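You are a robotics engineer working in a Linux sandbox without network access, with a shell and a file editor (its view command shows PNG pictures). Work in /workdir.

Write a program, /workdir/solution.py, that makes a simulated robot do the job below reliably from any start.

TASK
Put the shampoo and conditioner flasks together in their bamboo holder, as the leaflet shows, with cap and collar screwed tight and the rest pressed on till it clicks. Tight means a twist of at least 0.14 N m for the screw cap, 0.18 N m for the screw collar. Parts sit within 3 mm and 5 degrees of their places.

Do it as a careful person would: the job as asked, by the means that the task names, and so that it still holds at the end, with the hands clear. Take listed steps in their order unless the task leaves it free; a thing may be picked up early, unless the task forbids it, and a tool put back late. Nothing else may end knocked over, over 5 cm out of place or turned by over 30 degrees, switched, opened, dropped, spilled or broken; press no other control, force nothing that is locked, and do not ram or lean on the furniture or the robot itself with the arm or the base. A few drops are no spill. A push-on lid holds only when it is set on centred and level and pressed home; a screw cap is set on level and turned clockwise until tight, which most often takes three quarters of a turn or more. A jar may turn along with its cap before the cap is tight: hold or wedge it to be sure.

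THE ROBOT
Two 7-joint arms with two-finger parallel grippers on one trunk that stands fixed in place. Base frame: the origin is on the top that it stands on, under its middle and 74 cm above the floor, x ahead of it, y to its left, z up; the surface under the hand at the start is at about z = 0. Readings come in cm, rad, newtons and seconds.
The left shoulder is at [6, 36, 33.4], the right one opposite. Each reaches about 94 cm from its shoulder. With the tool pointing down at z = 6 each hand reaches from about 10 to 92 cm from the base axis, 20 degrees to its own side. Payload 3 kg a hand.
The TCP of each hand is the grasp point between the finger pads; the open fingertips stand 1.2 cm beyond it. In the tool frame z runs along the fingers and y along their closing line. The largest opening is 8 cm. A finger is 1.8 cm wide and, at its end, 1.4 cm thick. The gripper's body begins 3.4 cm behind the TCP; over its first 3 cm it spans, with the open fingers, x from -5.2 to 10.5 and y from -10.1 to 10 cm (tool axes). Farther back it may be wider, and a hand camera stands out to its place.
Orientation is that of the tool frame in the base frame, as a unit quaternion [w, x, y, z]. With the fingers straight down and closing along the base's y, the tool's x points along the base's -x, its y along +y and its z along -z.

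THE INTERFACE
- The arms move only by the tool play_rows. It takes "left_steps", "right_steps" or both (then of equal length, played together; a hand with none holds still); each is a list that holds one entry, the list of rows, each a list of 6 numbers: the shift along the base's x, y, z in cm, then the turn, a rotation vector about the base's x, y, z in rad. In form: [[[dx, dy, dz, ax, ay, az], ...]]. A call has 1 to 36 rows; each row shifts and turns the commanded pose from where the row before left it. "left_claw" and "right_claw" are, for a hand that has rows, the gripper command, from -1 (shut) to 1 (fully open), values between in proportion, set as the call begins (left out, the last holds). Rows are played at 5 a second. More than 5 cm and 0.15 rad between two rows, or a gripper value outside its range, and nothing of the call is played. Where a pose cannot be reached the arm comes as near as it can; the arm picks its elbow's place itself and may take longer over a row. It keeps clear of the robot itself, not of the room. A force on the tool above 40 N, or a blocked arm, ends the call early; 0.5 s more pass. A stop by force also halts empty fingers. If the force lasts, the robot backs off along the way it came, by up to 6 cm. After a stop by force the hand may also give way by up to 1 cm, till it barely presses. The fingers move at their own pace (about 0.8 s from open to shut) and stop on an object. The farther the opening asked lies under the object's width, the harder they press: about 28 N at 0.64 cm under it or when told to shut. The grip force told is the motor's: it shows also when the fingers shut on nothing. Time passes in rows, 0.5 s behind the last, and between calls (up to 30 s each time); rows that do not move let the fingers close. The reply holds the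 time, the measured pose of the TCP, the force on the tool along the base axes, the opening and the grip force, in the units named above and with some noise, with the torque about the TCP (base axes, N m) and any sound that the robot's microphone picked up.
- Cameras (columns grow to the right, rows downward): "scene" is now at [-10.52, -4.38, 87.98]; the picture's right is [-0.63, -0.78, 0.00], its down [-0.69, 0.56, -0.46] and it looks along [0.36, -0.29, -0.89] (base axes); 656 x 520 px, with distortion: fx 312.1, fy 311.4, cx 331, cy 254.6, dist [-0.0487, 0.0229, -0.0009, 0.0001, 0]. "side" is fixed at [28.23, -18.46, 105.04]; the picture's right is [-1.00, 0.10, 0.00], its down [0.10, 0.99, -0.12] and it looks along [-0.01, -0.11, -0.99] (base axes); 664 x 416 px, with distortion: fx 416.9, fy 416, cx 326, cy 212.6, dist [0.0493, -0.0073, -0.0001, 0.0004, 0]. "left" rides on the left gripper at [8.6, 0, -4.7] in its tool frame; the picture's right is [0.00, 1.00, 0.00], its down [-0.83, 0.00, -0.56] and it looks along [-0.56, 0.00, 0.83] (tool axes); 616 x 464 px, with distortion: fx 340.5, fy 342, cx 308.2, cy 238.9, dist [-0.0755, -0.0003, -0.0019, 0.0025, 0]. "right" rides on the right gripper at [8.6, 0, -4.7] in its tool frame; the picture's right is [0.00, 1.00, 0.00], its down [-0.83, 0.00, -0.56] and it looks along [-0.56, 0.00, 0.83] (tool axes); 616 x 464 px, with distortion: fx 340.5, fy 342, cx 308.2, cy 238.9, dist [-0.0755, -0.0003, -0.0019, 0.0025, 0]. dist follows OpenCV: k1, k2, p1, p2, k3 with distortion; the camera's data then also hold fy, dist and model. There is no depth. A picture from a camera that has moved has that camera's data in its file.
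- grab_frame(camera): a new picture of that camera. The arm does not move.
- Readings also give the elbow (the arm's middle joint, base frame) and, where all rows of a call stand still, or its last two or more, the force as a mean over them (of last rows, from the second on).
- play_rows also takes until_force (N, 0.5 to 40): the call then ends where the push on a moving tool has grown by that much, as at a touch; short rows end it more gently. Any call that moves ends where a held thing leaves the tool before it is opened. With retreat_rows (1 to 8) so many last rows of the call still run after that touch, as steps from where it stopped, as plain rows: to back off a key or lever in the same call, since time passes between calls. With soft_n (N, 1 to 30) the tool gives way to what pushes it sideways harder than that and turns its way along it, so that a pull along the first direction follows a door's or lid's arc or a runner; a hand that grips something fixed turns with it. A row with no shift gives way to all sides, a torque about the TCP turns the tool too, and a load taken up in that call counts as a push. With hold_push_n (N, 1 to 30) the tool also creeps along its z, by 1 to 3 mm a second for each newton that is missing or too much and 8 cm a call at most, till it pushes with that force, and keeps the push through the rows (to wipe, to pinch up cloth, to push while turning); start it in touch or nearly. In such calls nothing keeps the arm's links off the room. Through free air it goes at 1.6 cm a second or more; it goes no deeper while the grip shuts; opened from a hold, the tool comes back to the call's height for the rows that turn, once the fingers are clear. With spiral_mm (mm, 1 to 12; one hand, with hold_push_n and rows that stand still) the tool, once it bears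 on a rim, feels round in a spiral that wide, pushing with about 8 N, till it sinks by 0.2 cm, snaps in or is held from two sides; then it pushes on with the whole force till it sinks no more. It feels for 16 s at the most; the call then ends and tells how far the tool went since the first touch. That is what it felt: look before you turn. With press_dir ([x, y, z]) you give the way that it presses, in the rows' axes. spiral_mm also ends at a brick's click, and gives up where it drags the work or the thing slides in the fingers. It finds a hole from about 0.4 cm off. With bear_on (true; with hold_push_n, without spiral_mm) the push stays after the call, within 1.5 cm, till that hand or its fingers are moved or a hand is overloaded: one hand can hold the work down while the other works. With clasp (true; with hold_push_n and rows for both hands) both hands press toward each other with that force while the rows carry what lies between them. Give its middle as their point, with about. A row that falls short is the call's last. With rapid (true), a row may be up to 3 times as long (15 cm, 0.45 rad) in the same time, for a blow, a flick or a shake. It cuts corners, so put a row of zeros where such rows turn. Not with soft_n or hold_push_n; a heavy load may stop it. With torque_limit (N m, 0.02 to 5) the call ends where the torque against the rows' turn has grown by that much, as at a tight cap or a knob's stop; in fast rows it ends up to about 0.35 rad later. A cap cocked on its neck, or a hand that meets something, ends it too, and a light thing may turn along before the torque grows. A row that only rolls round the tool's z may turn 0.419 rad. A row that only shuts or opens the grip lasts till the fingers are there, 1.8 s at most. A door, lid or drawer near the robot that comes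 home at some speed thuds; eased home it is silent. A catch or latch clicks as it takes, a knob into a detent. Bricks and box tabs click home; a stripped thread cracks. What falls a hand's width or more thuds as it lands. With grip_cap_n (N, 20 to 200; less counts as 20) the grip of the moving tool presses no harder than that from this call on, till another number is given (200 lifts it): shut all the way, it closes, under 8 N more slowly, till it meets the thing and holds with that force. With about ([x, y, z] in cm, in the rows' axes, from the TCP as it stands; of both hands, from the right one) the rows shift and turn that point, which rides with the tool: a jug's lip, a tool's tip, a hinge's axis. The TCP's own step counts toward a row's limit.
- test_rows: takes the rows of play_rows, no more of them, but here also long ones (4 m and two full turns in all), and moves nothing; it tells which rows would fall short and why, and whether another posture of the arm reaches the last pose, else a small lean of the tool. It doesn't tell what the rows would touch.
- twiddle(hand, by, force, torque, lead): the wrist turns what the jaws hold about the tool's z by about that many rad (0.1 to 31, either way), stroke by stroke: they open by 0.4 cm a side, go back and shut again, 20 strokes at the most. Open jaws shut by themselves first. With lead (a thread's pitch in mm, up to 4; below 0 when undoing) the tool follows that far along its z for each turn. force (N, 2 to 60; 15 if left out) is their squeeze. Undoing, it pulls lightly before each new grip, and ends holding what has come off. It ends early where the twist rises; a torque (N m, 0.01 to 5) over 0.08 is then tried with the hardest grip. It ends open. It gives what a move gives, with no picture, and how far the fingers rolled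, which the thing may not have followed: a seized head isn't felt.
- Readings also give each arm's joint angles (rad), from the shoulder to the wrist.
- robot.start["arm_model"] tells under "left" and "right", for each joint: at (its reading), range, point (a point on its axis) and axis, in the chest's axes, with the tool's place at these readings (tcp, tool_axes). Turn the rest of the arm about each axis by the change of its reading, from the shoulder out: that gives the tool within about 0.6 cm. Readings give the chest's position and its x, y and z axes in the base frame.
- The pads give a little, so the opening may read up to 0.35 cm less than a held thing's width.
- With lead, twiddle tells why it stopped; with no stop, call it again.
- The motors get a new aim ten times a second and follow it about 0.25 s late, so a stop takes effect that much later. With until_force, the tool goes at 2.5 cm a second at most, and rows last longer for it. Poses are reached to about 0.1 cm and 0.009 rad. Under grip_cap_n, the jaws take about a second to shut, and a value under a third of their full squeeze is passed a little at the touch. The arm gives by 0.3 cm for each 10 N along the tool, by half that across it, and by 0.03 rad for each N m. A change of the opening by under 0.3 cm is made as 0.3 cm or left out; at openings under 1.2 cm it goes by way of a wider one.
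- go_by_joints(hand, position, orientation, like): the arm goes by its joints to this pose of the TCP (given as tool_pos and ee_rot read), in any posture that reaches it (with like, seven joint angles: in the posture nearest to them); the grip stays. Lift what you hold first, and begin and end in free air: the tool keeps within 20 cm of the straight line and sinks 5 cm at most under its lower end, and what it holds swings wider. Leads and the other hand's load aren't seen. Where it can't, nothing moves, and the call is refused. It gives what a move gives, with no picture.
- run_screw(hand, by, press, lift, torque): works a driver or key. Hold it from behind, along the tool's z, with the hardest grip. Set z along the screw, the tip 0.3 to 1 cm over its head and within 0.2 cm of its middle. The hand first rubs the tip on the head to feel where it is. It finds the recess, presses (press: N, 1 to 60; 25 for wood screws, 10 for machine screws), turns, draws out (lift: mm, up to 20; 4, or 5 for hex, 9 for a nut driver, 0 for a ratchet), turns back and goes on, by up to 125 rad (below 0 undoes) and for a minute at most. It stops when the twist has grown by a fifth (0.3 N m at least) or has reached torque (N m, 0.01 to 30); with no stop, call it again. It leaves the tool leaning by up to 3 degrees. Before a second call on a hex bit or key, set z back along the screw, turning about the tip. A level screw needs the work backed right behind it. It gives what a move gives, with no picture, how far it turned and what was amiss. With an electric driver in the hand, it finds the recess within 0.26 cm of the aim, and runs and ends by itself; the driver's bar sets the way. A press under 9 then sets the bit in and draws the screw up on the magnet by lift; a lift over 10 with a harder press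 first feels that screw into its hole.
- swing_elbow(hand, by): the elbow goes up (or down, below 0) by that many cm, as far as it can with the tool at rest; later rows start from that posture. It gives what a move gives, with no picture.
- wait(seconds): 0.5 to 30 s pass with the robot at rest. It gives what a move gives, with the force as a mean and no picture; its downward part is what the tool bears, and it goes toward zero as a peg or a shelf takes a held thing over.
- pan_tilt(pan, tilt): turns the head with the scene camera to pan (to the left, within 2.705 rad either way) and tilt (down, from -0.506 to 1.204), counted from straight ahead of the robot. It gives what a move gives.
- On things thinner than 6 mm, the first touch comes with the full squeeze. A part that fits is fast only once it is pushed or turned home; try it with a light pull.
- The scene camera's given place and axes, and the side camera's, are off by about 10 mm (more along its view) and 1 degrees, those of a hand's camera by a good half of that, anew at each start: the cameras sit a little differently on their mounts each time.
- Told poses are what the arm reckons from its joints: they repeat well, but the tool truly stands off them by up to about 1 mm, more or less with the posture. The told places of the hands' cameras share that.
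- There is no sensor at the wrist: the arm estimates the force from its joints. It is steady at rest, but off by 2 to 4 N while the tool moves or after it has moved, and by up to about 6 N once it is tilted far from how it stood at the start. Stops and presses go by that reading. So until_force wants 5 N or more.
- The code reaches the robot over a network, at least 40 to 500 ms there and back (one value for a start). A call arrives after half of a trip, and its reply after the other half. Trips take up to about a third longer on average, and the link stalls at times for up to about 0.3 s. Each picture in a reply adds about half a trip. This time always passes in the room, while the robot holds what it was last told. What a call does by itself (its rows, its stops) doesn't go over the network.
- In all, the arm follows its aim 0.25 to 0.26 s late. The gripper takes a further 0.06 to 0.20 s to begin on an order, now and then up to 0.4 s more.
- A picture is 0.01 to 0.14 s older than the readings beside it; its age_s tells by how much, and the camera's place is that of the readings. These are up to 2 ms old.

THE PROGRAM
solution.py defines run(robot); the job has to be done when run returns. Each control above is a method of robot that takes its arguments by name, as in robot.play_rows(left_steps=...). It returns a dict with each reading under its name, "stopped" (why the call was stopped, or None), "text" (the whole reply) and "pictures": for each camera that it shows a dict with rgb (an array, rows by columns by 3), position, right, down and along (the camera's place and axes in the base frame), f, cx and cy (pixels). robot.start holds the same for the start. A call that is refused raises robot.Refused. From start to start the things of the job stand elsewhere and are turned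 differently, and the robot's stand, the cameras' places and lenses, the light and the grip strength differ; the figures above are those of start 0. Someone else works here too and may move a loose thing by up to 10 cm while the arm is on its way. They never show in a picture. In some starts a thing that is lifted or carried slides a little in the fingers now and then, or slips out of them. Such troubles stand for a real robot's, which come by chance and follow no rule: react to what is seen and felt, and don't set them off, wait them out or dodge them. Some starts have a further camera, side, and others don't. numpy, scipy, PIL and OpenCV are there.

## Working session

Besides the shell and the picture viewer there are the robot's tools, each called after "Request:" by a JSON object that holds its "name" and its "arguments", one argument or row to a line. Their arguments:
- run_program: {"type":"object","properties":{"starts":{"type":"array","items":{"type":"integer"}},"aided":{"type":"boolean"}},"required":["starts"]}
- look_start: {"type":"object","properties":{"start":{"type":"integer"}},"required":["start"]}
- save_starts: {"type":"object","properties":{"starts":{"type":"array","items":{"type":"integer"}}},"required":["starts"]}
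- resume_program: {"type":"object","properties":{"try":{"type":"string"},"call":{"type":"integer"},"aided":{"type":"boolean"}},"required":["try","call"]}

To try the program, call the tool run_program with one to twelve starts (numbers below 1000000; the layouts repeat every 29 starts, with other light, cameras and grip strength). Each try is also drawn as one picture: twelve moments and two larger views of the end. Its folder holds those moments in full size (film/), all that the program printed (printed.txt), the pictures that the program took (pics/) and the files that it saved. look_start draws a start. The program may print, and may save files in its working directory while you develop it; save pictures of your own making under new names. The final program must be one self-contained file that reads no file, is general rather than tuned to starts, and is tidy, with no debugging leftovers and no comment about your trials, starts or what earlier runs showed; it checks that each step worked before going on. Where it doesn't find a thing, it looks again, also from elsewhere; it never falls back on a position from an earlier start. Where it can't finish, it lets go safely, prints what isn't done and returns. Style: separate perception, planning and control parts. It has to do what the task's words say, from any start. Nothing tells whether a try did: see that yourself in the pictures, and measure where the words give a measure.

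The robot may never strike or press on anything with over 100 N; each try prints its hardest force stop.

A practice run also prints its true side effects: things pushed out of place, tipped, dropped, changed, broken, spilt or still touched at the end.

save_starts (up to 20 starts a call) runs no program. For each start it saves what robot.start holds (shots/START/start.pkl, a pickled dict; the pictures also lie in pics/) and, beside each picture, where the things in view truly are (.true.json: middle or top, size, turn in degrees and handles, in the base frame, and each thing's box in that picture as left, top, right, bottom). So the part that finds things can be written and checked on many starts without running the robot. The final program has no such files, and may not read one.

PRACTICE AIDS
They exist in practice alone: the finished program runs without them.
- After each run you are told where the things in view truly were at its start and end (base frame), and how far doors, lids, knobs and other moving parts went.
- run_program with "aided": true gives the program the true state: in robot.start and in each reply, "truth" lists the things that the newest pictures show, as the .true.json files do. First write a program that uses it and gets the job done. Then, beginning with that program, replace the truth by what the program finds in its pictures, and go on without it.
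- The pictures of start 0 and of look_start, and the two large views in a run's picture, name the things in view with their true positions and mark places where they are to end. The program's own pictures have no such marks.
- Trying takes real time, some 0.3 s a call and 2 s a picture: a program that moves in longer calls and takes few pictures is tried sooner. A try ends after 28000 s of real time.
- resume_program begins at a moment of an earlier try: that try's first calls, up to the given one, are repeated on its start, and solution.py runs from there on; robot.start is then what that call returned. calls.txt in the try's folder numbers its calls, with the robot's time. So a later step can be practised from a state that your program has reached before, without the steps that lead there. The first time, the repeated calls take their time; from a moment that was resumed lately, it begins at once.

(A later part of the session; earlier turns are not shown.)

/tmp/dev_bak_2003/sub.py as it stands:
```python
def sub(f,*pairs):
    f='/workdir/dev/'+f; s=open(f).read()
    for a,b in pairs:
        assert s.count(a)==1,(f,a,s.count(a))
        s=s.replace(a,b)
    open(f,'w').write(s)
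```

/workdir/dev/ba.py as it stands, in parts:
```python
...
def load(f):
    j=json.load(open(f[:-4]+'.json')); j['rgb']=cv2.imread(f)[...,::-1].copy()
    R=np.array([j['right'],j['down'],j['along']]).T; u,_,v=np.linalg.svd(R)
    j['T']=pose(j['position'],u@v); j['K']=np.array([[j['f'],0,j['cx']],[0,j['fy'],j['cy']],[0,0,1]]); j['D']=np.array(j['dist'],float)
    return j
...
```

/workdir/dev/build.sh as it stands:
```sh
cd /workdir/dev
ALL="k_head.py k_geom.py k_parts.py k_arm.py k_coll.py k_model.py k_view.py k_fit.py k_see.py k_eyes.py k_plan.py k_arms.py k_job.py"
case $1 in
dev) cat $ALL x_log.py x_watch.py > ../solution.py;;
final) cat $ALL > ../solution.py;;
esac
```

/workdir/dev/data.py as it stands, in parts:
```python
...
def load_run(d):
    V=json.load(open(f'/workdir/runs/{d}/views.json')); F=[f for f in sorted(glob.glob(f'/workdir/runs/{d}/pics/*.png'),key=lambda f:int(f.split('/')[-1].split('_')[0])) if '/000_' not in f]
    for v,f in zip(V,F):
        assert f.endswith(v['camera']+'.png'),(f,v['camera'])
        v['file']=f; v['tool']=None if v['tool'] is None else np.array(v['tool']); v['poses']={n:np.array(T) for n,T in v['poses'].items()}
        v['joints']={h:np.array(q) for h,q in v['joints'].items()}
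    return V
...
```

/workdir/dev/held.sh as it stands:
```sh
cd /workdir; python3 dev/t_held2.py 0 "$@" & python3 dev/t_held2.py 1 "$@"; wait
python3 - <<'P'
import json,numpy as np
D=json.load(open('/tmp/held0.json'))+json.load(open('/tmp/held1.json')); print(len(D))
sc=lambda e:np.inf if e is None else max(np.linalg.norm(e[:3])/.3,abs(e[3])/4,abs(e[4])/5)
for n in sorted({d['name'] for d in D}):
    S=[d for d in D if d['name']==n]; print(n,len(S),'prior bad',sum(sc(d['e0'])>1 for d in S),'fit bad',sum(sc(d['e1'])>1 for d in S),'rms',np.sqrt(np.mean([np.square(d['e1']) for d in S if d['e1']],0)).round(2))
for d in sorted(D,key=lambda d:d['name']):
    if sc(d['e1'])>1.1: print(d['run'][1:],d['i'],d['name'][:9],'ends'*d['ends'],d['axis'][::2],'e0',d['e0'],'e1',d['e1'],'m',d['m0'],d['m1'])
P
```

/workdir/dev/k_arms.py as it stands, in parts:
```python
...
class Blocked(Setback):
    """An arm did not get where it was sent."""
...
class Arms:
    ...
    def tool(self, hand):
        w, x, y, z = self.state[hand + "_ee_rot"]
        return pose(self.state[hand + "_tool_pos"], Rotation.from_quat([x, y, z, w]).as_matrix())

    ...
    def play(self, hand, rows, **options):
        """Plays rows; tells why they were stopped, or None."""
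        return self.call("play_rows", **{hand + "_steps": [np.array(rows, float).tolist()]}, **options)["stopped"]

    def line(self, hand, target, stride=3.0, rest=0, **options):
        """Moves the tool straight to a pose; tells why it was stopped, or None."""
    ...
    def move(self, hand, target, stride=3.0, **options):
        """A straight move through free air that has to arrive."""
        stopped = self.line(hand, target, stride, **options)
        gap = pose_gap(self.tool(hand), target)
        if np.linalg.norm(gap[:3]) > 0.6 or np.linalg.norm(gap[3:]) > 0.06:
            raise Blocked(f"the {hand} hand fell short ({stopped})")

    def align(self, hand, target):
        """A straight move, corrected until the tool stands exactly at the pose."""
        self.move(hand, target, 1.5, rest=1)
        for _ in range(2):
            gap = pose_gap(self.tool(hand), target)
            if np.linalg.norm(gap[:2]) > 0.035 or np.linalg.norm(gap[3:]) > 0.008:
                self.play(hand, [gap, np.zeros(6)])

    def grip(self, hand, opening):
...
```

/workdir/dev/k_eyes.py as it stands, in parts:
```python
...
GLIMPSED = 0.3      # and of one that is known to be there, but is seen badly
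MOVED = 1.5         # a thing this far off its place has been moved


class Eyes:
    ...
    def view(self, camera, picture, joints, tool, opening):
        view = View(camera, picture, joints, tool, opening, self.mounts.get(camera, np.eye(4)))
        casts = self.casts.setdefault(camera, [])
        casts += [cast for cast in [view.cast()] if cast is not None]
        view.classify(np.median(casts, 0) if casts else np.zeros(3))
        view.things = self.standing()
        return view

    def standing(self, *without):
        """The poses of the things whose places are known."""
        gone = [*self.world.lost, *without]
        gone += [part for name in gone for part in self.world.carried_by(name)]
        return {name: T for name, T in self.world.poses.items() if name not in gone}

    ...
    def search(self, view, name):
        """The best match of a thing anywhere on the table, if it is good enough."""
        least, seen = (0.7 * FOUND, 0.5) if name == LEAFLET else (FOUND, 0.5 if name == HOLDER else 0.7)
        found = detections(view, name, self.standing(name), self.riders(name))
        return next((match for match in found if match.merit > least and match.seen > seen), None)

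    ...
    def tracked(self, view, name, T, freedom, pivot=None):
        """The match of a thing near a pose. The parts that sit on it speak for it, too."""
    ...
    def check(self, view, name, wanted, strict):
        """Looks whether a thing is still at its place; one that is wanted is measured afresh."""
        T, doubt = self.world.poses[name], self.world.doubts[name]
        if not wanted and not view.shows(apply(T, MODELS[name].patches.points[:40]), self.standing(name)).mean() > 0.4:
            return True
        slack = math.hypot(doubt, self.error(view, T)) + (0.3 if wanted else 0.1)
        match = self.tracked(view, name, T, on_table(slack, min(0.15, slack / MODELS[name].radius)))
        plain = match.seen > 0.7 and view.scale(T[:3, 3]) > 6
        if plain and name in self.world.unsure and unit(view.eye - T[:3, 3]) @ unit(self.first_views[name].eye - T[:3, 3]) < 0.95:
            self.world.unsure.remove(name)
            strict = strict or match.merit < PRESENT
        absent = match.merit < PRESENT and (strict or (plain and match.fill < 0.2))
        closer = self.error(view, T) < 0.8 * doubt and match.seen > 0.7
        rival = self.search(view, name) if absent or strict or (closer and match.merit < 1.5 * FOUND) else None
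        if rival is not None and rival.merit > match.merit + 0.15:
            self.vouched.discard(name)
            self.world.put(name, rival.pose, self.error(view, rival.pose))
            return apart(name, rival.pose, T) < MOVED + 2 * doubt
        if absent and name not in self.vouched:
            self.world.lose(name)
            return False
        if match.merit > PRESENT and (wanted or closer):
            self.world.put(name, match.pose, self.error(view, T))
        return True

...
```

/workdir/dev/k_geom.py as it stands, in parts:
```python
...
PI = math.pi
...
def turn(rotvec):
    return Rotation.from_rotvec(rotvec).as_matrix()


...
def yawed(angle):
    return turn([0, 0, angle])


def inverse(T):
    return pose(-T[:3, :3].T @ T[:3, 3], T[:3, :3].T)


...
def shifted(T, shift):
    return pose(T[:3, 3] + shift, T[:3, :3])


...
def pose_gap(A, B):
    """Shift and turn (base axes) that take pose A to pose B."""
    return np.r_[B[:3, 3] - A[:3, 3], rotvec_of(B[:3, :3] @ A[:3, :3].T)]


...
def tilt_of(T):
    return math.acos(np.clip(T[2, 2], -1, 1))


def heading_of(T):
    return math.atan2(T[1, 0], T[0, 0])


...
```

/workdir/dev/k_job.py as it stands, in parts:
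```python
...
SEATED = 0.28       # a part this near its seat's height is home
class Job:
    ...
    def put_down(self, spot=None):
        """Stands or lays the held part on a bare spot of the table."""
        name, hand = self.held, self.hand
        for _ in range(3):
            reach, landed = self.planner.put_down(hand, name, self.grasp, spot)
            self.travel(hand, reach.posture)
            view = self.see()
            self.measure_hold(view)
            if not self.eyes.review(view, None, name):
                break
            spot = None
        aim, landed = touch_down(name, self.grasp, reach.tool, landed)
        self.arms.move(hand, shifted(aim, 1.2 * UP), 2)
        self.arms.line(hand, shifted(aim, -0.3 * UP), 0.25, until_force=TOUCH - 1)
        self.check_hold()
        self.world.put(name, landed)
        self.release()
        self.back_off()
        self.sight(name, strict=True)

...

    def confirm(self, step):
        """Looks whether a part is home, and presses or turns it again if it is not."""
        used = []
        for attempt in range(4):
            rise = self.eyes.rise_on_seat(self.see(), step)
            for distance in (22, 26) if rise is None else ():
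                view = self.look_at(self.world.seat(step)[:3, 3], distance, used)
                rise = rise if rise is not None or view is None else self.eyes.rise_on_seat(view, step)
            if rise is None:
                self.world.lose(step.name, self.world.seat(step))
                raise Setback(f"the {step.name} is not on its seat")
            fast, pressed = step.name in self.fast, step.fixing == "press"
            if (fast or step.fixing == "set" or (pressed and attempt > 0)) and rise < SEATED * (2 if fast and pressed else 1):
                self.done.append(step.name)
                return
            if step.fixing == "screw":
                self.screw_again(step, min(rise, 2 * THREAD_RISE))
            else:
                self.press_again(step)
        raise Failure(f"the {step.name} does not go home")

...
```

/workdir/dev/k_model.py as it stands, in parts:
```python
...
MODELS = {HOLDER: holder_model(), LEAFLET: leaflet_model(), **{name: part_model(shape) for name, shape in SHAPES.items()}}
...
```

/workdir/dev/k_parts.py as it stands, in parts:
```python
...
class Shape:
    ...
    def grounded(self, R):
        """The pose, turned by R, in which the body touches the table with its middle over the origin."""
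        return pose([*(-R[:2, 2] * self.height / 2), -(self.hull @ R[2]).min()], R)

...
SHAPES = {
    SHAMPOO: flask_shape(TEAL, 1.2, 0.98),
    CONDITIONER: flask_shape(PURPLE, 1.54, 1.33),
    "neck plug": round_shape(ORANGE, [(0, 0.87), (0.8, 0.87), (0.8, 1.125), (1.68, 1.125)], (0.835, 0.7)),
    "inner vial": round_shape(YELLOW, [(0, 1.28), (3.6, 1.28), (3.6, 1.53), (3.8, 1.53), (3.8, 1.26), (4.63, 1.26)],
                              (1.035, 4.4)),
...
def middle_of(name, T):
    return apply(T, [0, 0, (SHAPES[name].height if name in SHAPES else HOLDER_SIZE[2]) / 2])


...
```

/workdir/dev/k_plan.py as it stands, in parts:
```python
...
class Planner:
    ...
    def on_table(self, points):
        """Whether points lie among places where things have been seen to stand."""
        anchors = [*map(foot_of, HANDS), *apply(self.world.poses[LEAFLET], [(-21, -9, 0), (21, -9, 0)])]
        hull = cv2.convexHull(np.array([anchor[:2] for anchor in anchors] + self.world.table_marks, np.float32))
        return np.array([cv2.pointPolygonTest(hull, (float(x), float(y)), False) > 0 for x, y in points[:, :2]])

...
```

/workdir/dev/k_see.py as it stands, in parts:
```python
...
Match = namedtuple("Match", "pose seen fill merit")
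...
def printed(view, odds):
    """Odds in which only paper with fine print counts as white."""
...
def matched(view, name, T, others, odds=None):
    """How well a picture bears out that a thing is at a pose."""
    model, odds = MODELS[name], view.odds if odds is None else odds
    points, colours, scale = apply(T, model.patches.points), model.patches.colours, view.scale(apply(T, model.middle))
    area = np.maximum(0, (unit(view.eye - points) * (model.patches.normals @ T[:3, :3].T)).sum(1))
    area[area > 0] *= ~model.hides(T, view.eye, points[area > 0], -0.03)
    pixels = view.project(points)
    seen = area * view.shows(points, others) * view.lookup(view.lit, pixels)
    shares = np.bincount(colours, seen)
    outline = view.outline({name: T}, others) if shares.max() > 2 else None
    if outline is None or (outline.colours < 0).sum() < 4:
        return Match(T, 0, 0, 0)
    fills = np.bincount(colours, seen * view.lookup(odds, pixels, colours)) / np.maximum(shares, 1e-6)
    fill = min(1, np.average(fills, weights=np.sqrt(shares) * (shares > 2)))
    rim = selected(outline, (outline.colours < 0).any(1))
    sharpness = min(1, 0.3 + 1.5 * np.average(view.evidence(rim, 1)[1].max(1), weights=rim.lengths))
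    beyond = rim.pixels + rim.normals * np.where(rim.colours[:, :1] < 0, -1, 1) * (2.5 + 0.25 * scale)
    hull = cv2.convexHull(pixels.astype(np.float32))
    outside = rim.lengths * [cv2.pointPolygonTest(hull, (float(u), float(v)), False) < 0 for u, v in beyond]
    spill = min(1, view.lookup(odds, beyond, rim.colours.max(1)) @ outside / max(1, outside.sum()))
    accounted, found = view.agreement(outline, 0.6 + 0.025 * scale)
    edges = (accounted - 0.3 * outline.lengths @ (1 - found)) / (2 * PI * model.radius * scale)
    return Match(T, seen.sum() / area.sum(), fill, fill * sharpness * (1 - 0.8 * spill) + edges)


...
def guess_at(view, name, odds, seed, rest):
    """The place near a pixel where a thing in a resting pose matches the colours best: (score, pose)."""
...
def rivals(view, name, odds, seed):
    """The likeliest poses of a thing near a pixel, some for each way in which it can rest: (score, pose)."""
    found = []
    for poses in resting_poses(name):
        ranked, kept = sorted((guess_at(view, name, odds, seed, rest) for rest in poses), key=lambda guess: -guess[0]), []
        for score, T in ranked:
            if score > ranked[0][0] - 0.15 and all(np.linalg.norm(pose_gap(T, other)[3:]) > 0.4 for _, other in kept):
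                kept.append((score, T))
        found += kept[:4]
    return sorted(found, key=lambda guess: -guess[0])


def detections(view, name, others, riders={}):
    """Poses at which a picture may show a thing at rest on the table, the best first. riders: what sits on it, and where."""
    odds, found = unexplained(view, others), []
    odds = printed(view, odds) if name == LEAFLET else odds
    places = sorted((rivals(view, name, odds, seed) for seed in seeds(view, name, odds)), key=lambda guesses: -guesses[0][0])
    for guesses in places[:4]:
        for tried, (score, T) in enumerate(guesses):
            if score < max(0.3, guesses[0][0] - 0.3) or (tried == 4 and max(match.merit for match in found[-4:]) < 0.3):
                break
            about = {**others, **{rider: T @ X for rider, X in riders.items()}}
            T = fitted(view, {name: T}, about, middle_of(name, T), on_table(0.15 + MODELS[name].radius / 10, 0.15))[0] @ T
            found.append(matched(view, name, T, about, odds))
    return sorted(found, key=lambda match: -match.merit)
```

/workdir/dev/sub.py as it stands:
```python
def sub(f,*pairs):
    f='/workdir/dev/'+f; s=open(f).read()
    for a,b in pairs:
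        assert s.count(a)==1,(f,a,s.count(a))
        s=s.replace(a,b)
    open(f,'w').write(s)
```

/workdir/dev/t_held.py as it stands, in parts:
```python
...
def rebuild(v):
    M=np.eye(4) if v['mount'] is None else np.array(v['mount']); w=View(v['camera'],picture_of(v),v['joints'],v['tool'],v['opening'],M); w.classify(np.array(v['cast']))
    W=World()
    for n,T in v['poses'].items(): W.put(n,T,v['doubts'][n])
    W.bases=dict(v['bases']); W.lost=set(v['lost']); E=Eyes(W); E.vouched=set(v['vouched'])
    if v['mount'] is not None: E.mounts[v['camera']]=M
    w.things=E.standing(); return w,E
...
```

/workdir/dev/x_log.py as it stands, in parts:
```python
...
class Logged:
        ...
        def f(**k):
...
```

```bash
cd /workdir/dev; python3 - <<'E'
from sub import sub
sub('k_see.py',("""    for guesses in places[:4]:
        for tried, (score, T) in enumerate(guesses):
            if score < max(0.3, guesses[0][0] - 0.3) or (tried == 4 and max(match.merit for match in found[-4:]) < 0.3):
                break
""","""    for guesses in places[:4]:
        here = []
        for score, T in guesses:
            if score < max(0.3, guesses[0][0] - 0.3) or (len(here) == 4 and here[0].merit < 0.3):
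                break
"""),("""            found.append(matched(view, name, T, about, odds))
    return sorted(found, key=lambda match: -match.merit)
""","""            here = ranked(here + [matched(view, name, T, about, odds)])
        found += here[:1]
    return ranked(found)
"""),("""    return Match(T, seen.sum() / area.sum(), fill, fill * sharpness * (1 - 0.8 * spill) + edges)
""","""    upset = 0.05 * (1 - T[2, 2])      # things mostly stand upright
    return Match(T, seen.sum() / area.sum(), fill, fill * sharpness * (1 - 0.8 * spill) + edges - upset)


def ranked(matches):
    return sorted(matches, key=lambda match: -match.merit)


def turned_round(name, T):
    \"\"\"The pose that is most easily taken for T: the part stood on its other end, or laid the other way round.\"\"\"
    R = T[:3, :3] @ turn([PI, 0, 0]) if abs(T[2, 2]) > 0.99 else yawed(PI) @ T[:3, :3]
    return shifted(SHAPES[name].grounded(R), middle_of(name, T) * [1, 1, 0])
"""),("""        ranked, kept = sorted((guess_at(view, name, odds, seed, rest) for rest in poses), key=lambda guess: -guess[0]), []
        for score, T in ranked:
            if score > ranked[0][0] - 0.15""","""        guesses, kept = sorted((guess_at(view, name, odds, seed, rest) for rest in poses), key=lambda guess: -guess[0]), []
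        for score, T in guesses:
            if score > guesses[0][0] - 0.15"""))
sub('k_eyes.py',("""        match = self.tracked(view, name, T, on_table(slack, min(0.15, slack / MODELS[name].radius)))
""","""        freedom = on_table(slack, min(0.15, slack / MODELS[name].radius))
        match = self.tracked(view, name, T, freedom)
        if strict and name in SHAPES:
            other = self.tracked(view, name, turned_round(name, T), freedom)
            match = other if other.merit > match.merit + 0.05 else match
"""))
E
cd ..; bash dev/held.sh
```

```text
351
conditioner flask 27 prior bad 2 fit bad 6 rms [0.22 0.08 0.36 3.08 0.65]
inner vial 37 prior bad 5 fit bad 3 rms [0.16 0.06 0.1  1.32 0.  ]
neck plug 28 prior bad 0 fit bad 4 rms [0.13 0.04 0.12 1.42 0.  ]
nozzle insert 37 prior bad 5 fit bad 2 rms [0.12 0.05 0.08 2.26 0.  ]
oval compartment 45 prior bad 5 fit bad 2 rms [0.06 0.06 0.09 0.93 1.41]
screw cap 36 prior bad 2 fit bad 2 rms [ 0.07  0.05  0.07 18.23  0.  ]
screw collar 36 prior bad 4 fit bad 3 rms [ 0.12  0.04  0.1  22.01  0.  ]
shampoo flask 37 prior bad 2 fit bad 14 rms [0.12 0.09 0.32 2.69 0.45]
short flask top 28 prior bad 3 fit bad 1 rms [0.14 0.05 0.09 1.94 0.83]
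tall flask top 40 prior bad 6 fit bad 7 rms [0.13 0.06 0.13 2.64 1.65]
16_start11 53 condition  [0.74, -0.67] e0 [0.17, -0.0, 0.26, 0.4, 2.6] e1 [0.0, 0.0, 0.41, 0.8, 2.2] m 0.75 0.97
18_start126 24 condition  [0.74, -0.67] e0 [-0.05, -0.02, -0.01, 0.0, 0.5] e1 [0.35, -0.05, -0.11, 2.4, 0.0] m 0.88 0.74
18_start126 25 condition  [0.74, -0.67] e0 [-0.06, 0.03, -0.01, 1.0, 0.6] e1 [-0.25, -0.08, -1.01, 11.5, 0.6] m 0.8 0.84
18_start126 26 condition  [0.74, -0.67] e0 [-0.12, 0.06, -0.02, 0.5, 0.4] e1 [0.4, -0.26, -0.27, -1.7, 0.9] m 0.76 0.76
18_start126 27 condition  [0.74, -0.67] e0 [-0.14, 0.02, -0.04, -0.8, 0.2] e1 [-0.45, -0.03, -1.26, -6.4, -0.8] m 0.67 0.8
18_start126 28 condition  [0.74, -0.67] e0 [-0.07, 0.06, -0.06, -1.5, 0.3] e1 [0.81, -0.18, 0.7, 8.3, 1.3] m 0.63 0.56
17_start15 31 inner via  [0.86, -0.52] e0 [0.32, 0.12, -0.21, -2.3, 0] e1 [-0.4, 0.26, 0.13, 1.5, 0] m 0.69 0.86
16_start35 32 inner via  [-0.26, -0.97] e0 [-0.57, -0.01, 0.19, 0.8, 0] e1 [-0.45, -0.04, 0.25, 3.4, 0] m 0.74 1.05
18_start120 43 inner via  [0.74, -0.67] e0 [-0.34, -0.04, -0.09, -7.2, 0] e1 [0.42, -0.05, 0.06, -1.6, 0] m 0.11 1.11
18_start121 24 neck plug  [-0.45, -0.89] e0 [-0.18, -0.0, 0.01, 0.7, 0] e1 [0.28, -0.0, -0.24, 4.0, 0] m 1.15 1.51
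18_start126 56 neck plug  [-0.45, -0.89] e0 [0.02, -0.05, -0.13, 0.0, 0] e1 [0.36, -0.04, -0.35, 2.3, 0] m 1.31 1.35
18_start116 35 neck plug  [0.45, 0.89] e0 [0.09, -0.02, -0.16, 0.6, 0] e1 [0.32, -0.04, -0.24, -1.9, 0] m 1.12 1.32
18_start117 48 nozzle in  [-0.0, -1.0] e0 [-0.09, 0.0, -0.01, 0.0, 0] e1 [-0.5, -0.02, 0.2, 6.5, 0] m 0.66 0.66
18_start116 75 nozzle in  [-0.97, -0.26] e0 [0.04, -0.0, -0.03, 2.3, 0] e1 [0.19, -0.02, -0.23, 4.6, 0] m 0.4 0.96
17_start105 78 oval comp ends [-0.97, 0.26] e0 [0.01, 0.01, -0.03, 0.1, 0] e1 [-0.11, 0.02, 0.32, 4.3, 0] m 0.97 1.15
18_start124 38 screw cap  [0.45, 0.89] e0 [0.13, 0.03, -0.06, 18.0, 0] e1 [0.15, 0.03, 0.01, 16.0, 0] m 1.17 1.39
18_start124 42 screw cap  [1.0, -0.0] e0 [0.09, 0.05, 0.16, -106.0, 0] e1 [0.11, 0.05, 0.12, -107.6, 0] m 1.21 1.49
18_start117 60 screw col  [0.45, 0.89] e0 [0.05, 0.04, -0.35, 11.8, 0] e1 [0.03, 0.04, -0.09, 11.7, 0] m 0.29 1.49
18_start117 64 screw col  [0.97, -0.26] e0 [-0.03, -0.04, 0.1, -135.9, 0] e1 [-0.64, -0.05, 0.4, -131.2, 0] m 0.79 1.07
18_start124 63 screw col  [-0.45, -0.89] e0 [-0.17, -0.06, 0.19, 0.0, 0] e1 [0.02, -0.09, 0.24, 6.3, 0] m 1.66 1.28
17_start105 21 shampoo f  [0.74, -0.67] e0 [-0.09, 0.04, 0.03, 0.0, -0.1] e1 [0.19, 0.14, 0.47, 5.4, -0.0] m 0.67 0.64
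17_start105 22 shampoo f  [0.74, -0.67] e0 [-0.09, 0.11, -0.01, -0.5, -0.4] e1 [0.17, 0.22, 0.42, -6.0, -0.5] m 0.76 0.71
17_start105 23 shampoo f  [0.74, -0.67] e0 [-0.12, 0.04, 0.03, -0.1, 0.1] e1 [0.15, 0.16, 0.44, -1.8, -0.0] m 0.72 0.69
18_start119 16 shampoo f  [0.74, -0.67] e0 [0.0, -0.01, -0.04, -0.6, 0.0] e1 [0.19, 0.09, 0.46, 4.1, -0.5] m 0.6 0.62
18_start119 17 shampoo f  [0.74, -0.67] e0 [-0.06, -0.01, -0.01, 0.1, -0.1] e1 [0.13, 0.12, 0.43, -4.7, -0.3] m 0.64 0.65
18_start119 18 shampoo f  [0.74, -0.67] e0 [0.0, -0.05, -0.02, 0.0, -0.2] e1 [0.14, 0.05, 0.32, -3.7, -0.4] m 0.66 0.69
18_start119 19 shampoo f  [0.74, -0.67] e0 [-0.03, -0.06, 0.01, -0.6, -0.0] e1 [0.07, 0.17, -0.44, 2.8, 0.1] m 0.55 0.95
18_start119 20 shampoo f  [0.74, -0.67] e0 [-0.04, -0.04, 0.01, 0.2, -0.5] e1 [0.13, 0.24, -0.48, -4.0, 0.0] m 0.51 0.89
18_start119 25 shampoo f  [0.74, -0.67] e0 [-0.01, -0.0, 0.07, 0.0, 0.3] e1 [0.18, 0.05, 0.73, 7.0, 0.3] m 0.66 0.62
18_start119 26 shampoo f  [0.74, -0.67] e0 [0.02, 0.09, 0.02, 0.6, -0.7] e1 [0.21, 0.13, 0.66, -6.0, -1.2] m 0.7 0.69
18_start119 27 shampoo f  [0.74, -0.67] e0 [-0.0, 0.02, 0.03, 0.0, 0.3] e1 [0.12, 0.08, 0.48, -5.0, 0.0] m 0.66 0.64
18_start119 28 shampoo f  [0.74, -0.67] e0 [-0.08, 0.01, 0.02, 1.4, -0.3] e1 [0.22, 0.06, 0.64, -2.0, -0.9] m 0.67 0.64
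18_start119 29 shampoo f  [0.74, -0.67] e0 [-0.34, 0.05, -0.15, 2.8, -0.4] e1 [0.11, 0.03, 0.51, -2.2, -0.7] m 0.91 1.05
18_start123 12 shampoo f  [-0.57, -0.82] e0 [0.03, -0.03, 0.11, -1.0, -0.4] e1 [0.28, -0.04, 0.43, 0.3, -0.5] m 1.06 0.92
18_start119 94 tall flas ends [-0.97, 0.26] e0 [-0.14, 0.03, 0.03, 0.4, 0] e1 None m 0.78 0.78
18_start124 80 tall flas  [0.0, 0.0] e0 [-0.17, -1.21, 0.67, -14.0, 0] e1 None m 0.03 0.03
17_start11 87 tall flas ends [0.97, -0.26] e0 [-0.28, -0.03, 0.07, -2.7, -4.1] e1 [-0.25, 0.2, 0.29, -4.5, -6.4] m 0.71 1.27
18_start116 114 tall flas ends [0.97, -0.26] e0 [-0.36, 0.0, 0.11, -1.1, -4.1] e1 [-0.39, 0.11, 0.54, -4.3, -4.0] m 0.85 1.01
18_start120 73 tall flas ends [0.97, -0.26] e0 [-0.06, -0.05, 0.07, 0.1, -0.2] e1 [-0.15, -0.06, -0.1, 11.2, 0.1] m 1.22 1.26
18_start22 55 tall flas ends [0.89, -0.45] e0 [-0.77, -0.04, 0.35, 0.1, 0.1] e1 [-0.27, -0.04, -0.15, 8.4, 0.2] m -0.07 1.29
```

```bash
cd /workdir; cat > dev/t_held3.py <<'E'
exec(open('/workdir/dev/t_held.py').read().split("if __name__")[0])
runs=sorted(d.split('/')[-2] for d in glob.glob('/workdir/runs/01[6-9]_*/views.json')+glob.glob('/workdir/runs/02*/views.json'))
part=int(sys.argv[1]); out=[]
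for run in runs[part::2]:
    V=load_run(run); grasp=None
    for i,v in enumerate(V):
        n=v['held']
        if not n: grasp=None
        if not n or n not in v['truth'] or not any(a[0]=='held' for a in v['asked']): continue
        first=grasp is None or grasp[0]!=n
        if first: grasp=(n,inverse(v['tool'])@v['poses'][n])
        v['poses'][n]=v['tool']@grasp[1]
        w,E=rebuild(v); T=E.world.poses[n]; t=v['truth'][n]; R=v['tool'][:3,:3].T
        if abs(math.degrees(tilt_of(T))-t['tilt'])>11: continue
        def err(T):
            y=0 if SHAPES[n].round or t['tilt']>20 else (math.degrees(heading_of(T))-t['yaw']+90)%180-90
            return [*(R@(middle_of(n,T)-t['centre'])).round(2).tolist(),round(math.degrees(tilt_of(T))-t['tilt'],1),round(y,1)]
        x,y,z=w.tool[:3,:3].T; twist = 0.1 * abs(T[:3, 0] @ y) + 0.01; F=[]
        m=matched(w,n,T,E.standing(n)); F.append((err(T),m.merit))
        for s,r in ((.07,.01),(.15,.02),(.3,.02),(.3,.1)):
            freedom = np.array([[*s * x, 0, 0, 0], [*0.05 * y, 0, 0, 0], [*s * z, 0, 0, 0],[0, 0, 0, *r * y], [0, 0, 0, *0.015 * np.cross(y, T[:3, 2])], [0, 0, 0, *twist * T[:3, 2]]])
            m=E.tracked(w,n,T,freedom,w.tool[:3,3]); F.append((err(m.pose),m.merit))
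        out.append(dict(run=run,i=i,name=n,first=first,axis=grasp[1][:3,2].round(2).tolist(),F=F))
json.dump(out,open(f'/tmp/heldb{part}.json','w'),default=float)
E
cat > /tmp/hs.py <<'E'
import json,numpy as np
D=json.load(open('/tmp/heldb0.json'))+json.load(open('/tmp/heldb1.json')); print(len(D))
sc=lambda e:max(np.linalg.norm(e[:3])/.3,abs(e[3])/4,abs(e[4])/5)
def show(t,f):
    s=np.array([sc(d['F'][f(d)][0]) for d in D]); print(t,'mean',s.mean().round(3),'>1',(s>1).sum(),'>1.5',(s>1.5).sum(),'>2',(s>2).sum())
for k in range(5): show(f'always {k}',lambda d:k)
for a in (1,2,3):
    for b in (3,4):
        for m in (.1,.2,.3,.45):
            if a<b: show(f'{a} unless {b} better by {m}',lambda d:b if d['F'][b][1]>d['F'][a][1]+m else a)
for m in (.05,.1,.15,.2): show(f'ladder {m}',lambda d:max((1,2,3,4),key=lambda k:d['F'][k][1]-m*k))
E
(python3 dev/t_held3.py 0 & python3 dev/t_held3.py 1; wait); python3 /tmp/hs.py
```

```text
345
always 0 mean 0.52 >1 28 >1.5 10 >2 3
always 1 mean 0.429 >1 13 >1.5 4 >2 2
always 2 mean 0.479 >1 24 >1.5 6 >2 1
always 3 mean 0.489 >1 24 >1.5 10 >2 1
always 4 mean 0.589 >1 39 >1.5 26 >2 10
1 unless 3 better by 0.1 mean 0.403 >1 6 >1.5 1 >2 0
1 unless 3 better by 0.2 mean 0.406 >1 8 >1.5 1 >2 0
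1 unless 3 better by 0.3 mean 0.414 >1 9 >1.5 3 >2 1
1 unless 3 better by 0.45 mean 0.414 >1 9 >1.5 3 >2 1
1 unless 4 better by 0.1 mean 0.409 >1 8 >1.5 1 >2 1
1 unless 4 better by 0.2 mean 0.407 >1 8 >1.5 1 >2 1
1 unless 4 better by 0.3 mean 0.412 >1 9 >1.5 2 >2 1
1 unless 4 better by 0.45 mean 0.412 >1 9 >1.5 2 >2 1
2 unless 3 better by 0.1 mean 0.456 >1 18 >1.5 4 >2 0
2 unless 3 better by 0.2 mean 0.465 >1 21 >1.5 4 >2 0
2 unless 3 better by 0.3 mean 0.476 >1 23 >1.5 6 >2 1
2 unless 3 better by 0.45 mean 0.476 >1 23 >1.5 6 >2 1
2 unless 4 better by 0.1 mean 0.465 >1 20 >1.5 3 >2 0
2 unless 4 better by 0.2 mean 0.464 >1 20 >1.5 3 >2 0
2 unless 4 better by 0.3 mean 0.469 >1 22 >1.5 4 >2 0
2 unless 4 better by 0.45 mean 0.469 >1 22 >1.5 4 >2 0
3 unless 4 better by 0.1 mean 0.483 >1 22 >1.5 8 >2 1
3 unless 4 better by 0.2 mean 0.486 >1 23 >1.5 10 >2 1
3 unless 4 better by 0.3 mean 0.489 >1 24 >1.5 10 >2 1
3 unless 4 better by 0.45 mean 0.489 >1 24 >1.5 10 >2 1
ladder 0.05 mean 0.396 >1 6 >1.5 0 >2 0
ladder 0.1 mean 0.405 >1 8 >1.5 0 >2 0
ladder 0.15 mean 0.408 >1 9 >1.5 2 >2 0
ladder 0.2 mean 0.413 >1 10 >1.5 3 >2 1
```

```bash
cd /workdir/dev; python3 - <<'E'
from sub import sub
sub('k_eyes.py',("""        twist = 0.1 * abs(T[:3, 0] @ y) + 0.01
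        freedom = np.array([[*0.3 * x, 0, 0, 0], [*0.05 * y, 0, 0, 0], [*0.3 * z, 0, 0, 0],
                            [0, 0, 0, *0.1 * y], [0, 0, 0, *0.015 * np.cross(y, T[:3, 2])], [0, 0, 0, *twist * T[:3, 2]]])
        match = self.tracked(view, name, T, freedom, view.tool[:3, 3])
        return match.pose if match.merit > GLIMPSED else None
""","""        twist, matches = 0.1 * abs(T[:3, 0] @ y) + 0.01, []
        for slide, swing, handicap in SLIPS:
            freedom = np.array([[*slide * x, 0, 0, 0], [*0.05 * y, 0, 0, 0], [*slide * z, 0, 0, 0], [0, 0, 0, *swing * y],
                                [0, 0, 0, *0.015 * np.cross(y, T[:3, 2])], [0, 0, 0, *twist * T[:3, 2]]])
            match = self.tracked(view, name, T, freedom, view.tool[:3, 3])
            matches.append(match._replace(merit=match.merit - handicap))
        match = ranked(matches)[0]
        return match.pose if match.merit > GLIMPSED else None
"""),("MOVED = 1.5         # a thing this far off its place has been moved\n","""MOVED = 1.5         # a thing this far off its place has been moved
SLIPS = ((0.07, 0.01, 0.0), (0.3, 0.02, 0.1), (0.3, 0.1, 0.16))     # slide, swing, and the merit by which such a slip must show
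"""))
E
cd ..; grep -n -B14 -A22 "fell short" runs/018_start121/log.txt | cut -c1-220
```

```text
122-  #216 play_rows left {'hold_push_n': 16.0} t=353.1 p=[40.79, -27.26, 18.81] F=[-2.3, 0.9, 17.0] o=0.0  
123-  #217 play_rows left {'hold_push_n': 30.0} t=354.7 p=[40.77, -27.42, 18.8] F=[-3.4, 4.0, 30.2] o=0.0  
124-  #218 play_rows left {'until_force': 5} t=356.8 p=[40.77, -27.45, 18.84] F=[-1.3, 0.2, 2.7] o=0.0 stopped in row 7 TOUCH 
125-   v47 rise inner vial 0.25 true [12.8, 17.5] tilt 0 err [ 0.04 -0.06 -0.05] tilt 0 yaw 0
126-#221 t=359.7 carry_out screw cap left cost 0.2 lean 0 at [31.6 -4.2  2. ] spot None
127-   v48 sight screw cap by [ 0.02 -0.07  0.01] err [ 0.07 -0.07 -0.07] tilt 0 yaw 0
128-  #227 play_rows left {'until_force': 14.0} t=369.0 p=[31.52, -4.27, 1.99] F=[-0.9, -1.2, 0.2] o=4.4  
129-   v49 sight screw cap by [0.04 0.04 0.07] err [ 0.11 -0.02 -0.07] tilt 0 yaw 0
130-  #229 play_rows left {'until_force': 14.0} t=370.1 p=[31.57, -4.16, 2.02] F=[-0.6, -1.7, -0.7] o=4.4  
131-#232 t=373.4 fit screw cap
132-   v50 sight shampoo flask by [ 0.05  0.02 -0.01] err [ 0.02 -0.1  -0.04] tilt 0 yaw 0
133-   v50 held screw cap by [-0.    0.   -0.09] [-1.  2. -0.] err [ 0.04 -0.03  0.07] tilt 1 yaw 0
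134-  #241 play_rows left {'until_force': 7.0} t=386.8 p=[32.07, -21.44, 19.21] F=[-0.4, -0.6, 0.2] o=2.89 stopped in row 7 TOUCH 
135-  #242 play_rows left {'hold_push_n': 10} t=388.3 p=[32.11, -21.56, 17.83] F=[-1.9, 2.4, 11.2] o=2.89  
136:screw cap: the left hand fell short (None)
137-#244 t=390.9 confirm screw cap
138-   v51 rise screw cap 0.57 true [15.8, 18.1] tilt 0 err [ 0.02 -0.15 -0.57] tilt 0 yaw 0 BAD
139-#245 t=390.9 screw_again screw cap
140-   v52 sight shampoo flask by [ 0.04  0.05 -0.  ] err [ 0.04 -0.08  0.03] tilt 0 yaw -0
141-  #250 play_rows left {'until_force': 14.0} t=399.7 p=[32.01, -21.38, 17.92] F=[-0.3, -0.8, -0.4] o=4.4  
142-  #254 twiddle left {'by': 15} t=465.0 p=[31.96, -21.26, 17.38] F=[-1.0, -0.2, -1.1] o=4.54 the twist at the wrist rose to the torque asked for ['fingers rolled: 12.758', 'strokes: 7']
143-   v53 rise screw cap -0.13 true [15.2, 17.5] tilt 0 err [-0.   -0.06 -0.07] tilt 0 yaw 0
144-#256 t=466.2 carry_out nozzle insert right cost 3.4 lean 0 at [ 65.9 -38.2   2.1] spot None
145-   v54 sight nozzle insert by [-0.36  0.2   0.  ] err [-0.01 -0.09 -0.03] tilt 0 yaw 0
146-  #264 play_rows right {'until_force': 14.0} t=485.1 p=[65.55, -37.96, 2.04] F=[2.3, -1.5, -0.1] o=4.0  
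147-   v55 sight nozzle insert by [ 0.11  0.07 -0.  ] err [ 0.1  -0.03 -0.03] tilt 0 yaw 0
148-#268 t=488.9 fit nozzle insert
149-   v56 sight conditioner flask by [-0.09  0.03  0.  ] err [-0.12 -0.03 -0.19] tilt 0 yaw 0
150-   v56 held nozzle insert by [ 0.03 -0.02  0.1 ] [-0.  3.  0.] err [-0.09  0.   -0.04] tilt 2 yaw 0
151-  #279 play_rows right {'until_force': 7.0} t=507.4 p=[40.68, -27.04, 19.47] F=[1.6, -0.8, -1.0] o=1.13 stopped in row 7 TOUCH 
152-  #280 play_rows right {'hold_push_n': 16.0} t=509.0 p=[40.88, -26.95, 19.32] F=[-0.4, 0.1, 15.6] o=1.13  
153-  #281 play_rows right {'hold_push_n': 30.0} t=510.6 p=[40.95, -26.92, 18.96] F=[-0.7, 0.6, 29.4] o=1.13  ['heard: snap']
154-#283 t=514.0 confirm nozzle insert
155-   v57 rise nozzle insert 0.09 true [16.9, 18.9] tilt 0 err [-0.06  0.02 -0.09] tilt 0 yaw 0
156-#284 t=514.0 carry_out screw collar left cost 2.8 lean 0 at [ 47.8 -19.    1.6] spot None
157-   v58 sight screw collar by [-0.16  0.01  0.04] err [-0.04 -0.1  -0.05] tilt 0 yaw 0
158-  #293 play_rows left {'until_force': 14.0} t=535.5 p=[47.72, -18.98, 1.48] F=[-1.3, -0.6, -1.2] o=5.13  
```

```bash
cd /workdir; python3 - <<'E'
import json
C=json.load(open('runs/018_start121/calls.json'))
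for i in range(238,247):
    n,k,r=C[i]; rows=k.get('left_steps')
    import numpy as np
    print(i,n,{a:b for a,b in k.items() if a!='left_steps'},None if rows is None else (len(rows[0]),np.sum(rows[0],0).round(3).tolist()),r.get('left_tool_pos'),r.get('left_ee_rot'),r.get('left_joint angles'),r.get('stopped'))
E
sed -n 238,247p runs/018_start121/calls.txt | cut -c1-260
```

```text
238 play_rows {} (3, [0.071, 0.011, -1.607, -0.022, 0.019, 0.0]) [32.21, -21.35, 20.64] [0.005, 0.811, 0.584, -0.013] [0.916, 0.387, 0.237, 1.895, -0.086, 0.855, -0.702] None
239 play_rows {} (2, [-0.099, -0.069, 0.003, 0.0, 0.002, -0.001]) [32.06, -21.42, 20.62] [0.005, 0.811, 0.584, -0.013] [0.92, 0.387, 0.239, 1.895, -0.086, 0.855, -0.698] None
240 play_rows {} (2, [0.051, 0.001, 0.023, 0.0, 0.002, -0.001]) [32.05, -21.41, 20.72] [0.005, 0.811, 0.584, -0.013] [0.918, 0.386, 0.239, 1.895, -0.086, 0.857, -0.698] None
241 play_rows {'until_force': 7.0} (14, [0.061, -0.009, -4.757, 0.0, 0.002, 0.0]) [32.07, -21.44, 19.21] [0.005, 0.811, 0.584, -0.014] [0.92, 0.41, 0.237, 1.902, -0.094, 0.827, -0.695] stopped in row 7 (left hand): the force on the tool changed by as much as was asked; the commanded pose now lies on the row's line, as far along as the tool got
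242 play_rows {'hold_push_n': 10, 'press_dir': [0, 0, -1]} (5, [0.0, 0.0, 0.0, 0.0, 0.0, 0.0]) [32.11, -21.56, 17.83] [0.006, 0.812, 0.584, -0.013] [0.922, 0.435, 0.234, 1.904, -0.105, 0.799, -0.688] None
243 play_rows {'left_claw': 0.10999999999999988} (1, [0.0, 0.0, 0.0, 0.0, 0.0, 0.0]) [32.09, -21.53, 17.84] [0.005, 0.812, 0.584, -0.013] [0.92, 0.435, 0.236, 1.904, -0.105, 0.801, -0.688] None
244 play_rows {} (2, [0.008, 0.084, 0.01, 0.022, -0.02, 0.0]) [32.1, -21.33, 17.25] [0.002, 0.812, 0.584, 0.0] [0.935, 0.443, 0.223, 1.904, -0.134, 0.805, -0.663] None
245 grab_frame {'camera': 'left'} None None None None None
246 play_rows {'left_claw': 0.10999999999999988} (1, [0.0, 0.0, 0.0, 0.0, 0.0, 0.0]) [32.1, -21.33, 17.25] [0.002, 0.812, 0.584, 0.0] [0.935, 0.443, 0.223, 1.904, -0.134, 0.805, -0.663] None
238 382.9 s play_rows
239 383.9 s play_rows
240 384.8 s play_rows
241 386.8 s play_rows
242 388.3 s play_rows
243 389.9 s play_rows
244 390.9 s play_rows
245 391.0 s grab_frame
246 393.4 s play_rows
247 396.3 s go_by_joints
```

```bash
cd /workdir/dev; python3 - <<'E'
from sub import sub
sub('k_arms.py',("""        stopped = self.line(hand, target, stride, **options)
        gap = pose_gap(self.tool(hand), target)
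        if np.linalg.norm(gap[:3]) > 0.6 or np.linalg.norm(gap[3:]) > 0.06:
            raise Blocked(f"the {hand} hand fell short ({stopped})")
""","""        self.expect(hand, target, self.line(hand, target, stride, **options))

    def expect(self, hand, target, stopped):
        gap = pose_gap(self.tool(hand), target)
        if np.linalg.norm(gap[:3]) > 0.6 or np.linalg.norm(gap[3:]) > 0.06:
            raise Blocked(f"the {hand} hand fell short ({stopped})")
"""),("""        self.move(hand, target, 1.5, rest=1)
        for _ in range(2):
            gap = pose_gap(self.tool(hand), target)
            if np.linalg.norm(gap[:2]) > 0.035 or np.linalg.norm(gap[3:]) > 0.008:
                self.play(hand, [gap, np.zeros(6)])
""","""        for _ in range(3):
            stopped = self.line(hand, target, 1.5, rest=1)
            gap = pose_gap(self.tool(hand), target)
            if stopped or (np.linalg.norm(gap[:2]) < 0.035 and abs(gap[2]) < 0.2 and np.linalg.norm(gap[3:]) < 0.008):
                break
        self.expect(hand, target, stopped)
"""))
E
cd ..; python3 - <<'E'
import re,glob,collections,numpy as np
D=collections.defaultdict(list)
for f in glob.glob('runs/01[78]*/log.txt')+glob.glob('runs/01[567]*/printed.txt'):
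    for l in open(f):
        m=re.search(r'rise (.*?) (-?[\d.]+|None) true \[(.*?), (.*?)\]',l)
        if m: D[m[1]].append((None if m[2]=='None' else float(m[2]),float(m[3])))
for n,S in D.items():
    z0=np.median([s[1] for s in S]); ok=[s[0] for s in S if abs(s[1]-z0)<.06]
    x=np.array([a for a in ok if a is not None]); print(n,z0,len(S),'none',ok.count(None),'mean',x.mean().round(2),'sd',x.std().round(2),'range',x.min(),x.max(),'others',[(a,round(b-z0,1)) for a,b in S if abs(b-z0)>=.06])
E
grep -h -A12 "fit inner vial" runs/018_start12[135]/log.txt | cut -c1-170 | grep -v "   v.*held\|sight"
```

```text
shampoo flask 1.3 19 none 0 mean 0.04 sd 0.07 range -0.06 0.18 others []
conditioner flask 1.3 20 none 0 mean 0.04 sd 0.11 range -0.17 0.38 others []
neck plug 15.5 19 none 0 mean -0.03 sd 0.04 range -0.12 0.04 others []
inner vial 12.8 37 none 0 mean 0.07 sd 0.08 range -0.09 0.29 others []
screw cap 15.2 19 none 0 mean -0.16 sd 0.06 range -0.33 -0.07 others [(0.57, np.float64(0.6))]
nozzle insert 16.9 18 none 0 mean 0.1 sd 0.03 range 0.05 0.17 others []
screw collar 15.2 18 none 0 mean -0.2 sd 0.06 range -0.31 -0.12 others []
oval compartment 14.1 17 none 0 mean 0.09 sd 0.14 range -0.04 0.49 others []
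tall flask top 14.1 17 none 0 mean -0.08 sd 0.07 range -0.26 0.01 others []
short flask top 18.1 17 none 0 mean 0.03 sd 0.1 range -0.12 0.17 others []
#187 t=308.4 fit inner vial
  #194 play_rows left {'until_force': 7.0} t=322.8 p=[40.72, -27.19, 18.26] F=[-0.7, -0.4, 0.3] o=2.32 stopped in row 17 TOUCH 
  #195 play_rows left {'hold_push_n': 16.0} t=324.4 p=[40.75, -27.28, 18.24] F=[-2.3, 1.1, 16.1] o=2.32  
  #196 play_rows left {'hold_push_n': 30.0} t=326.0 p=[40.78, -27.42, 18.23] F=[-4.4, 2.9, 30.6] o=2.32  
#198 t=329.1 confirm inner vial
   v43 rise inner vial 0.1 true [12.8, 17.5] tilt 0 err [-0.07 -0.09 -0.05] tilt 0 yaw 0
#199 t=329.1 press_again inner vial
  #204 play_rows left {'until_force': 7.0} t=336.2 p=[40.73, -27.18, 18.86] F=[-1.4, -0.7, -0.1] o=0.0 stopped in row 9 TOUCH 
  #205 play_rows left {'hold_push_n': 16.0} t=337.7 p=[40.78, -27.26, 18.8] F=[-3.5, 0.9, 16.6] o=0.0  
  #206 play_rows left {'hold_push_n': 30.0} t=339.3 p=[40.79, -27.37, 18.82] F=[-5.2, 3.4, 30.1] o=0.0  
--
#106 t=190.3 fit inner vial
  #114 play_rows left {'until_force': 7.0} t=203.7 p=[35.91, -34.26, 19.7] F=[-1.5, 0.6, 0.5] o=2.38 stopped in row 12 TOUCH 
  #115 play_rows left {'hold_push_n': 16.0} t=205.4 p=[36.0, -34.27, 19.57] F=[-0.2, 2.3, 15.4] o=2.38  
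  #116 play_rows left {'hold_push_n': 30.0} t=207.0 p=[35.94, -34.39, 17.78] F=[-1.4, 4.5, 25.2] o=2.38  
#118 t=210.4 confirm inner vial
   v25 rise inner vial 0.11 true [12.8, 17.5] tilt 0 err [-0.04  0.11 -0.1 ] tilt 0 yaw 0
#119 t=210.4 press_again inner vial
  #124 play_rows left {'until_force': 7.0} t=219.0 p=[35.79, -34.24, 18.7] F=[-0.5, 0.3, 0.8] o=0.0 stopped in row 9 TOUCH 
  #125 play_rows left {'hold_push_n': 16.0} t=220.6 p=[35.9, -34.38, 18.65] F=[-0.9, 2.8, 16.6] o=0.0  
  #126 play_rows left {'hold_push_n': 30.0} t=222.3 p=[35.95, -34.43, 18.63] F=[-1.5, 4.7, 30.2] o=0.0  
--
#141 t=308.4 fit inner vial
  #150 play_rows left {'until_force': 7.0} t=326.6 p=[33.03, -21.07, 17.93] F=[-0.3, -0.6, 0.3] o=2.39 stopped in row 17 TOUCH 
  #151 play_rows left {'hold_push_n': 16.0} t=328.6 p=[33.05, -21.19, 17.9] F=[-1.2, 1.8, 14.8] o=2.39  
  #152 play_rows left {'hold_push_n': 30.0} t=330.5 p=[33.07, -21.29, 17.76] F=[-2.3, 5.3, 31.0] o=2.39  
#154 t=334.3 confirm inner vial
   v33 rise inner vial 0.11 true [12.8, 17.5] tilt 0 err [ 0.02  0.09 -0.1 ] tilt 0 yaw 0
#155 t=334.3 press_again inner vial
  #160 play_rows left {'until_force': 7.0} t=343.4 p=[33.09, -21.17, 18.71] F=[-1.3, 0.5, 0.7] o=0.0 stopped in row 9 TOUCH 
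  #161 play_rows left {'hold_push_n': 16.0} t=345.2 p=[33.09, -21.29, 18.67] F=[-3.0, 2.8, 16.1] o=0.0  
  #162 play_rows left {'hold_push_n': 30.0} t=347.1 p=[33.13, -21.4, 18.66] F=[-5.5, 6.1, 30.6] o=0.0  
```

```bash
cd /workdir/dev; python3 - <<'E'
from sub import sub
sub('k_job.py',("""            fast, pressed = step.name in self.fast, step.fixing == "press"
            if (fast or step.fixing == "set" or (pressed and attempt > 0)) and rise < SEATED * (2 if fast and pressed else 1):
                self.done.append(step.name)
                return
""","""            if self.is_home(step, rise, attempt):
                self.done.append(step.name)
                return
"""),("""    def confirm(self, step):
""","""    def is_home(self, step, rise, repeats):
        \"\"\"Judges a part by how far it is seen to stand above its seat, and by what was felt and heard.\"\"\"
        if step.fixing == "screw":
            return step.name in self.fast and rise < SEATED
        if step.fixing == "set" or step.name in self.fast or repeats > 1:
            return rise < 2 * SEATED
        return repeats > 0 and rise < SEATED

    def confirm(self, step):
"""))
E
cd ..; cat dev/fakeall.sh; bash dev/build.sh dev; timeout 560 python3 dev/fake.py 0 2>&1 | tail -3
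```

```text
export OMP_NUM_THREADS=1; cd /workdir
(python3 dev/fake.py $(seq 0 2 28) > /tmp/f1.txt 2>&1 &  python3 dev/fake.py $(seq 1 2 27) > /tmp/f2.txt 2>&1; wait)
cat /tmp/f1.txt /tmp/f2.txt | grep -v -E "^   |^  #|^#|^Both" | cut -c1-150 | uniq -c | awk '{if ($2=="=====") printf "\n%s:", $3; else {if ($1==1) $1=""; printf " %s;", $0}}'; echo
  File "<string>", line 1633, in sight
NameError: name 'MOVED' is not defined. Did you mean: 'HOVER'?
cpu 7 robot time 29.1 views 0 calls 17
```

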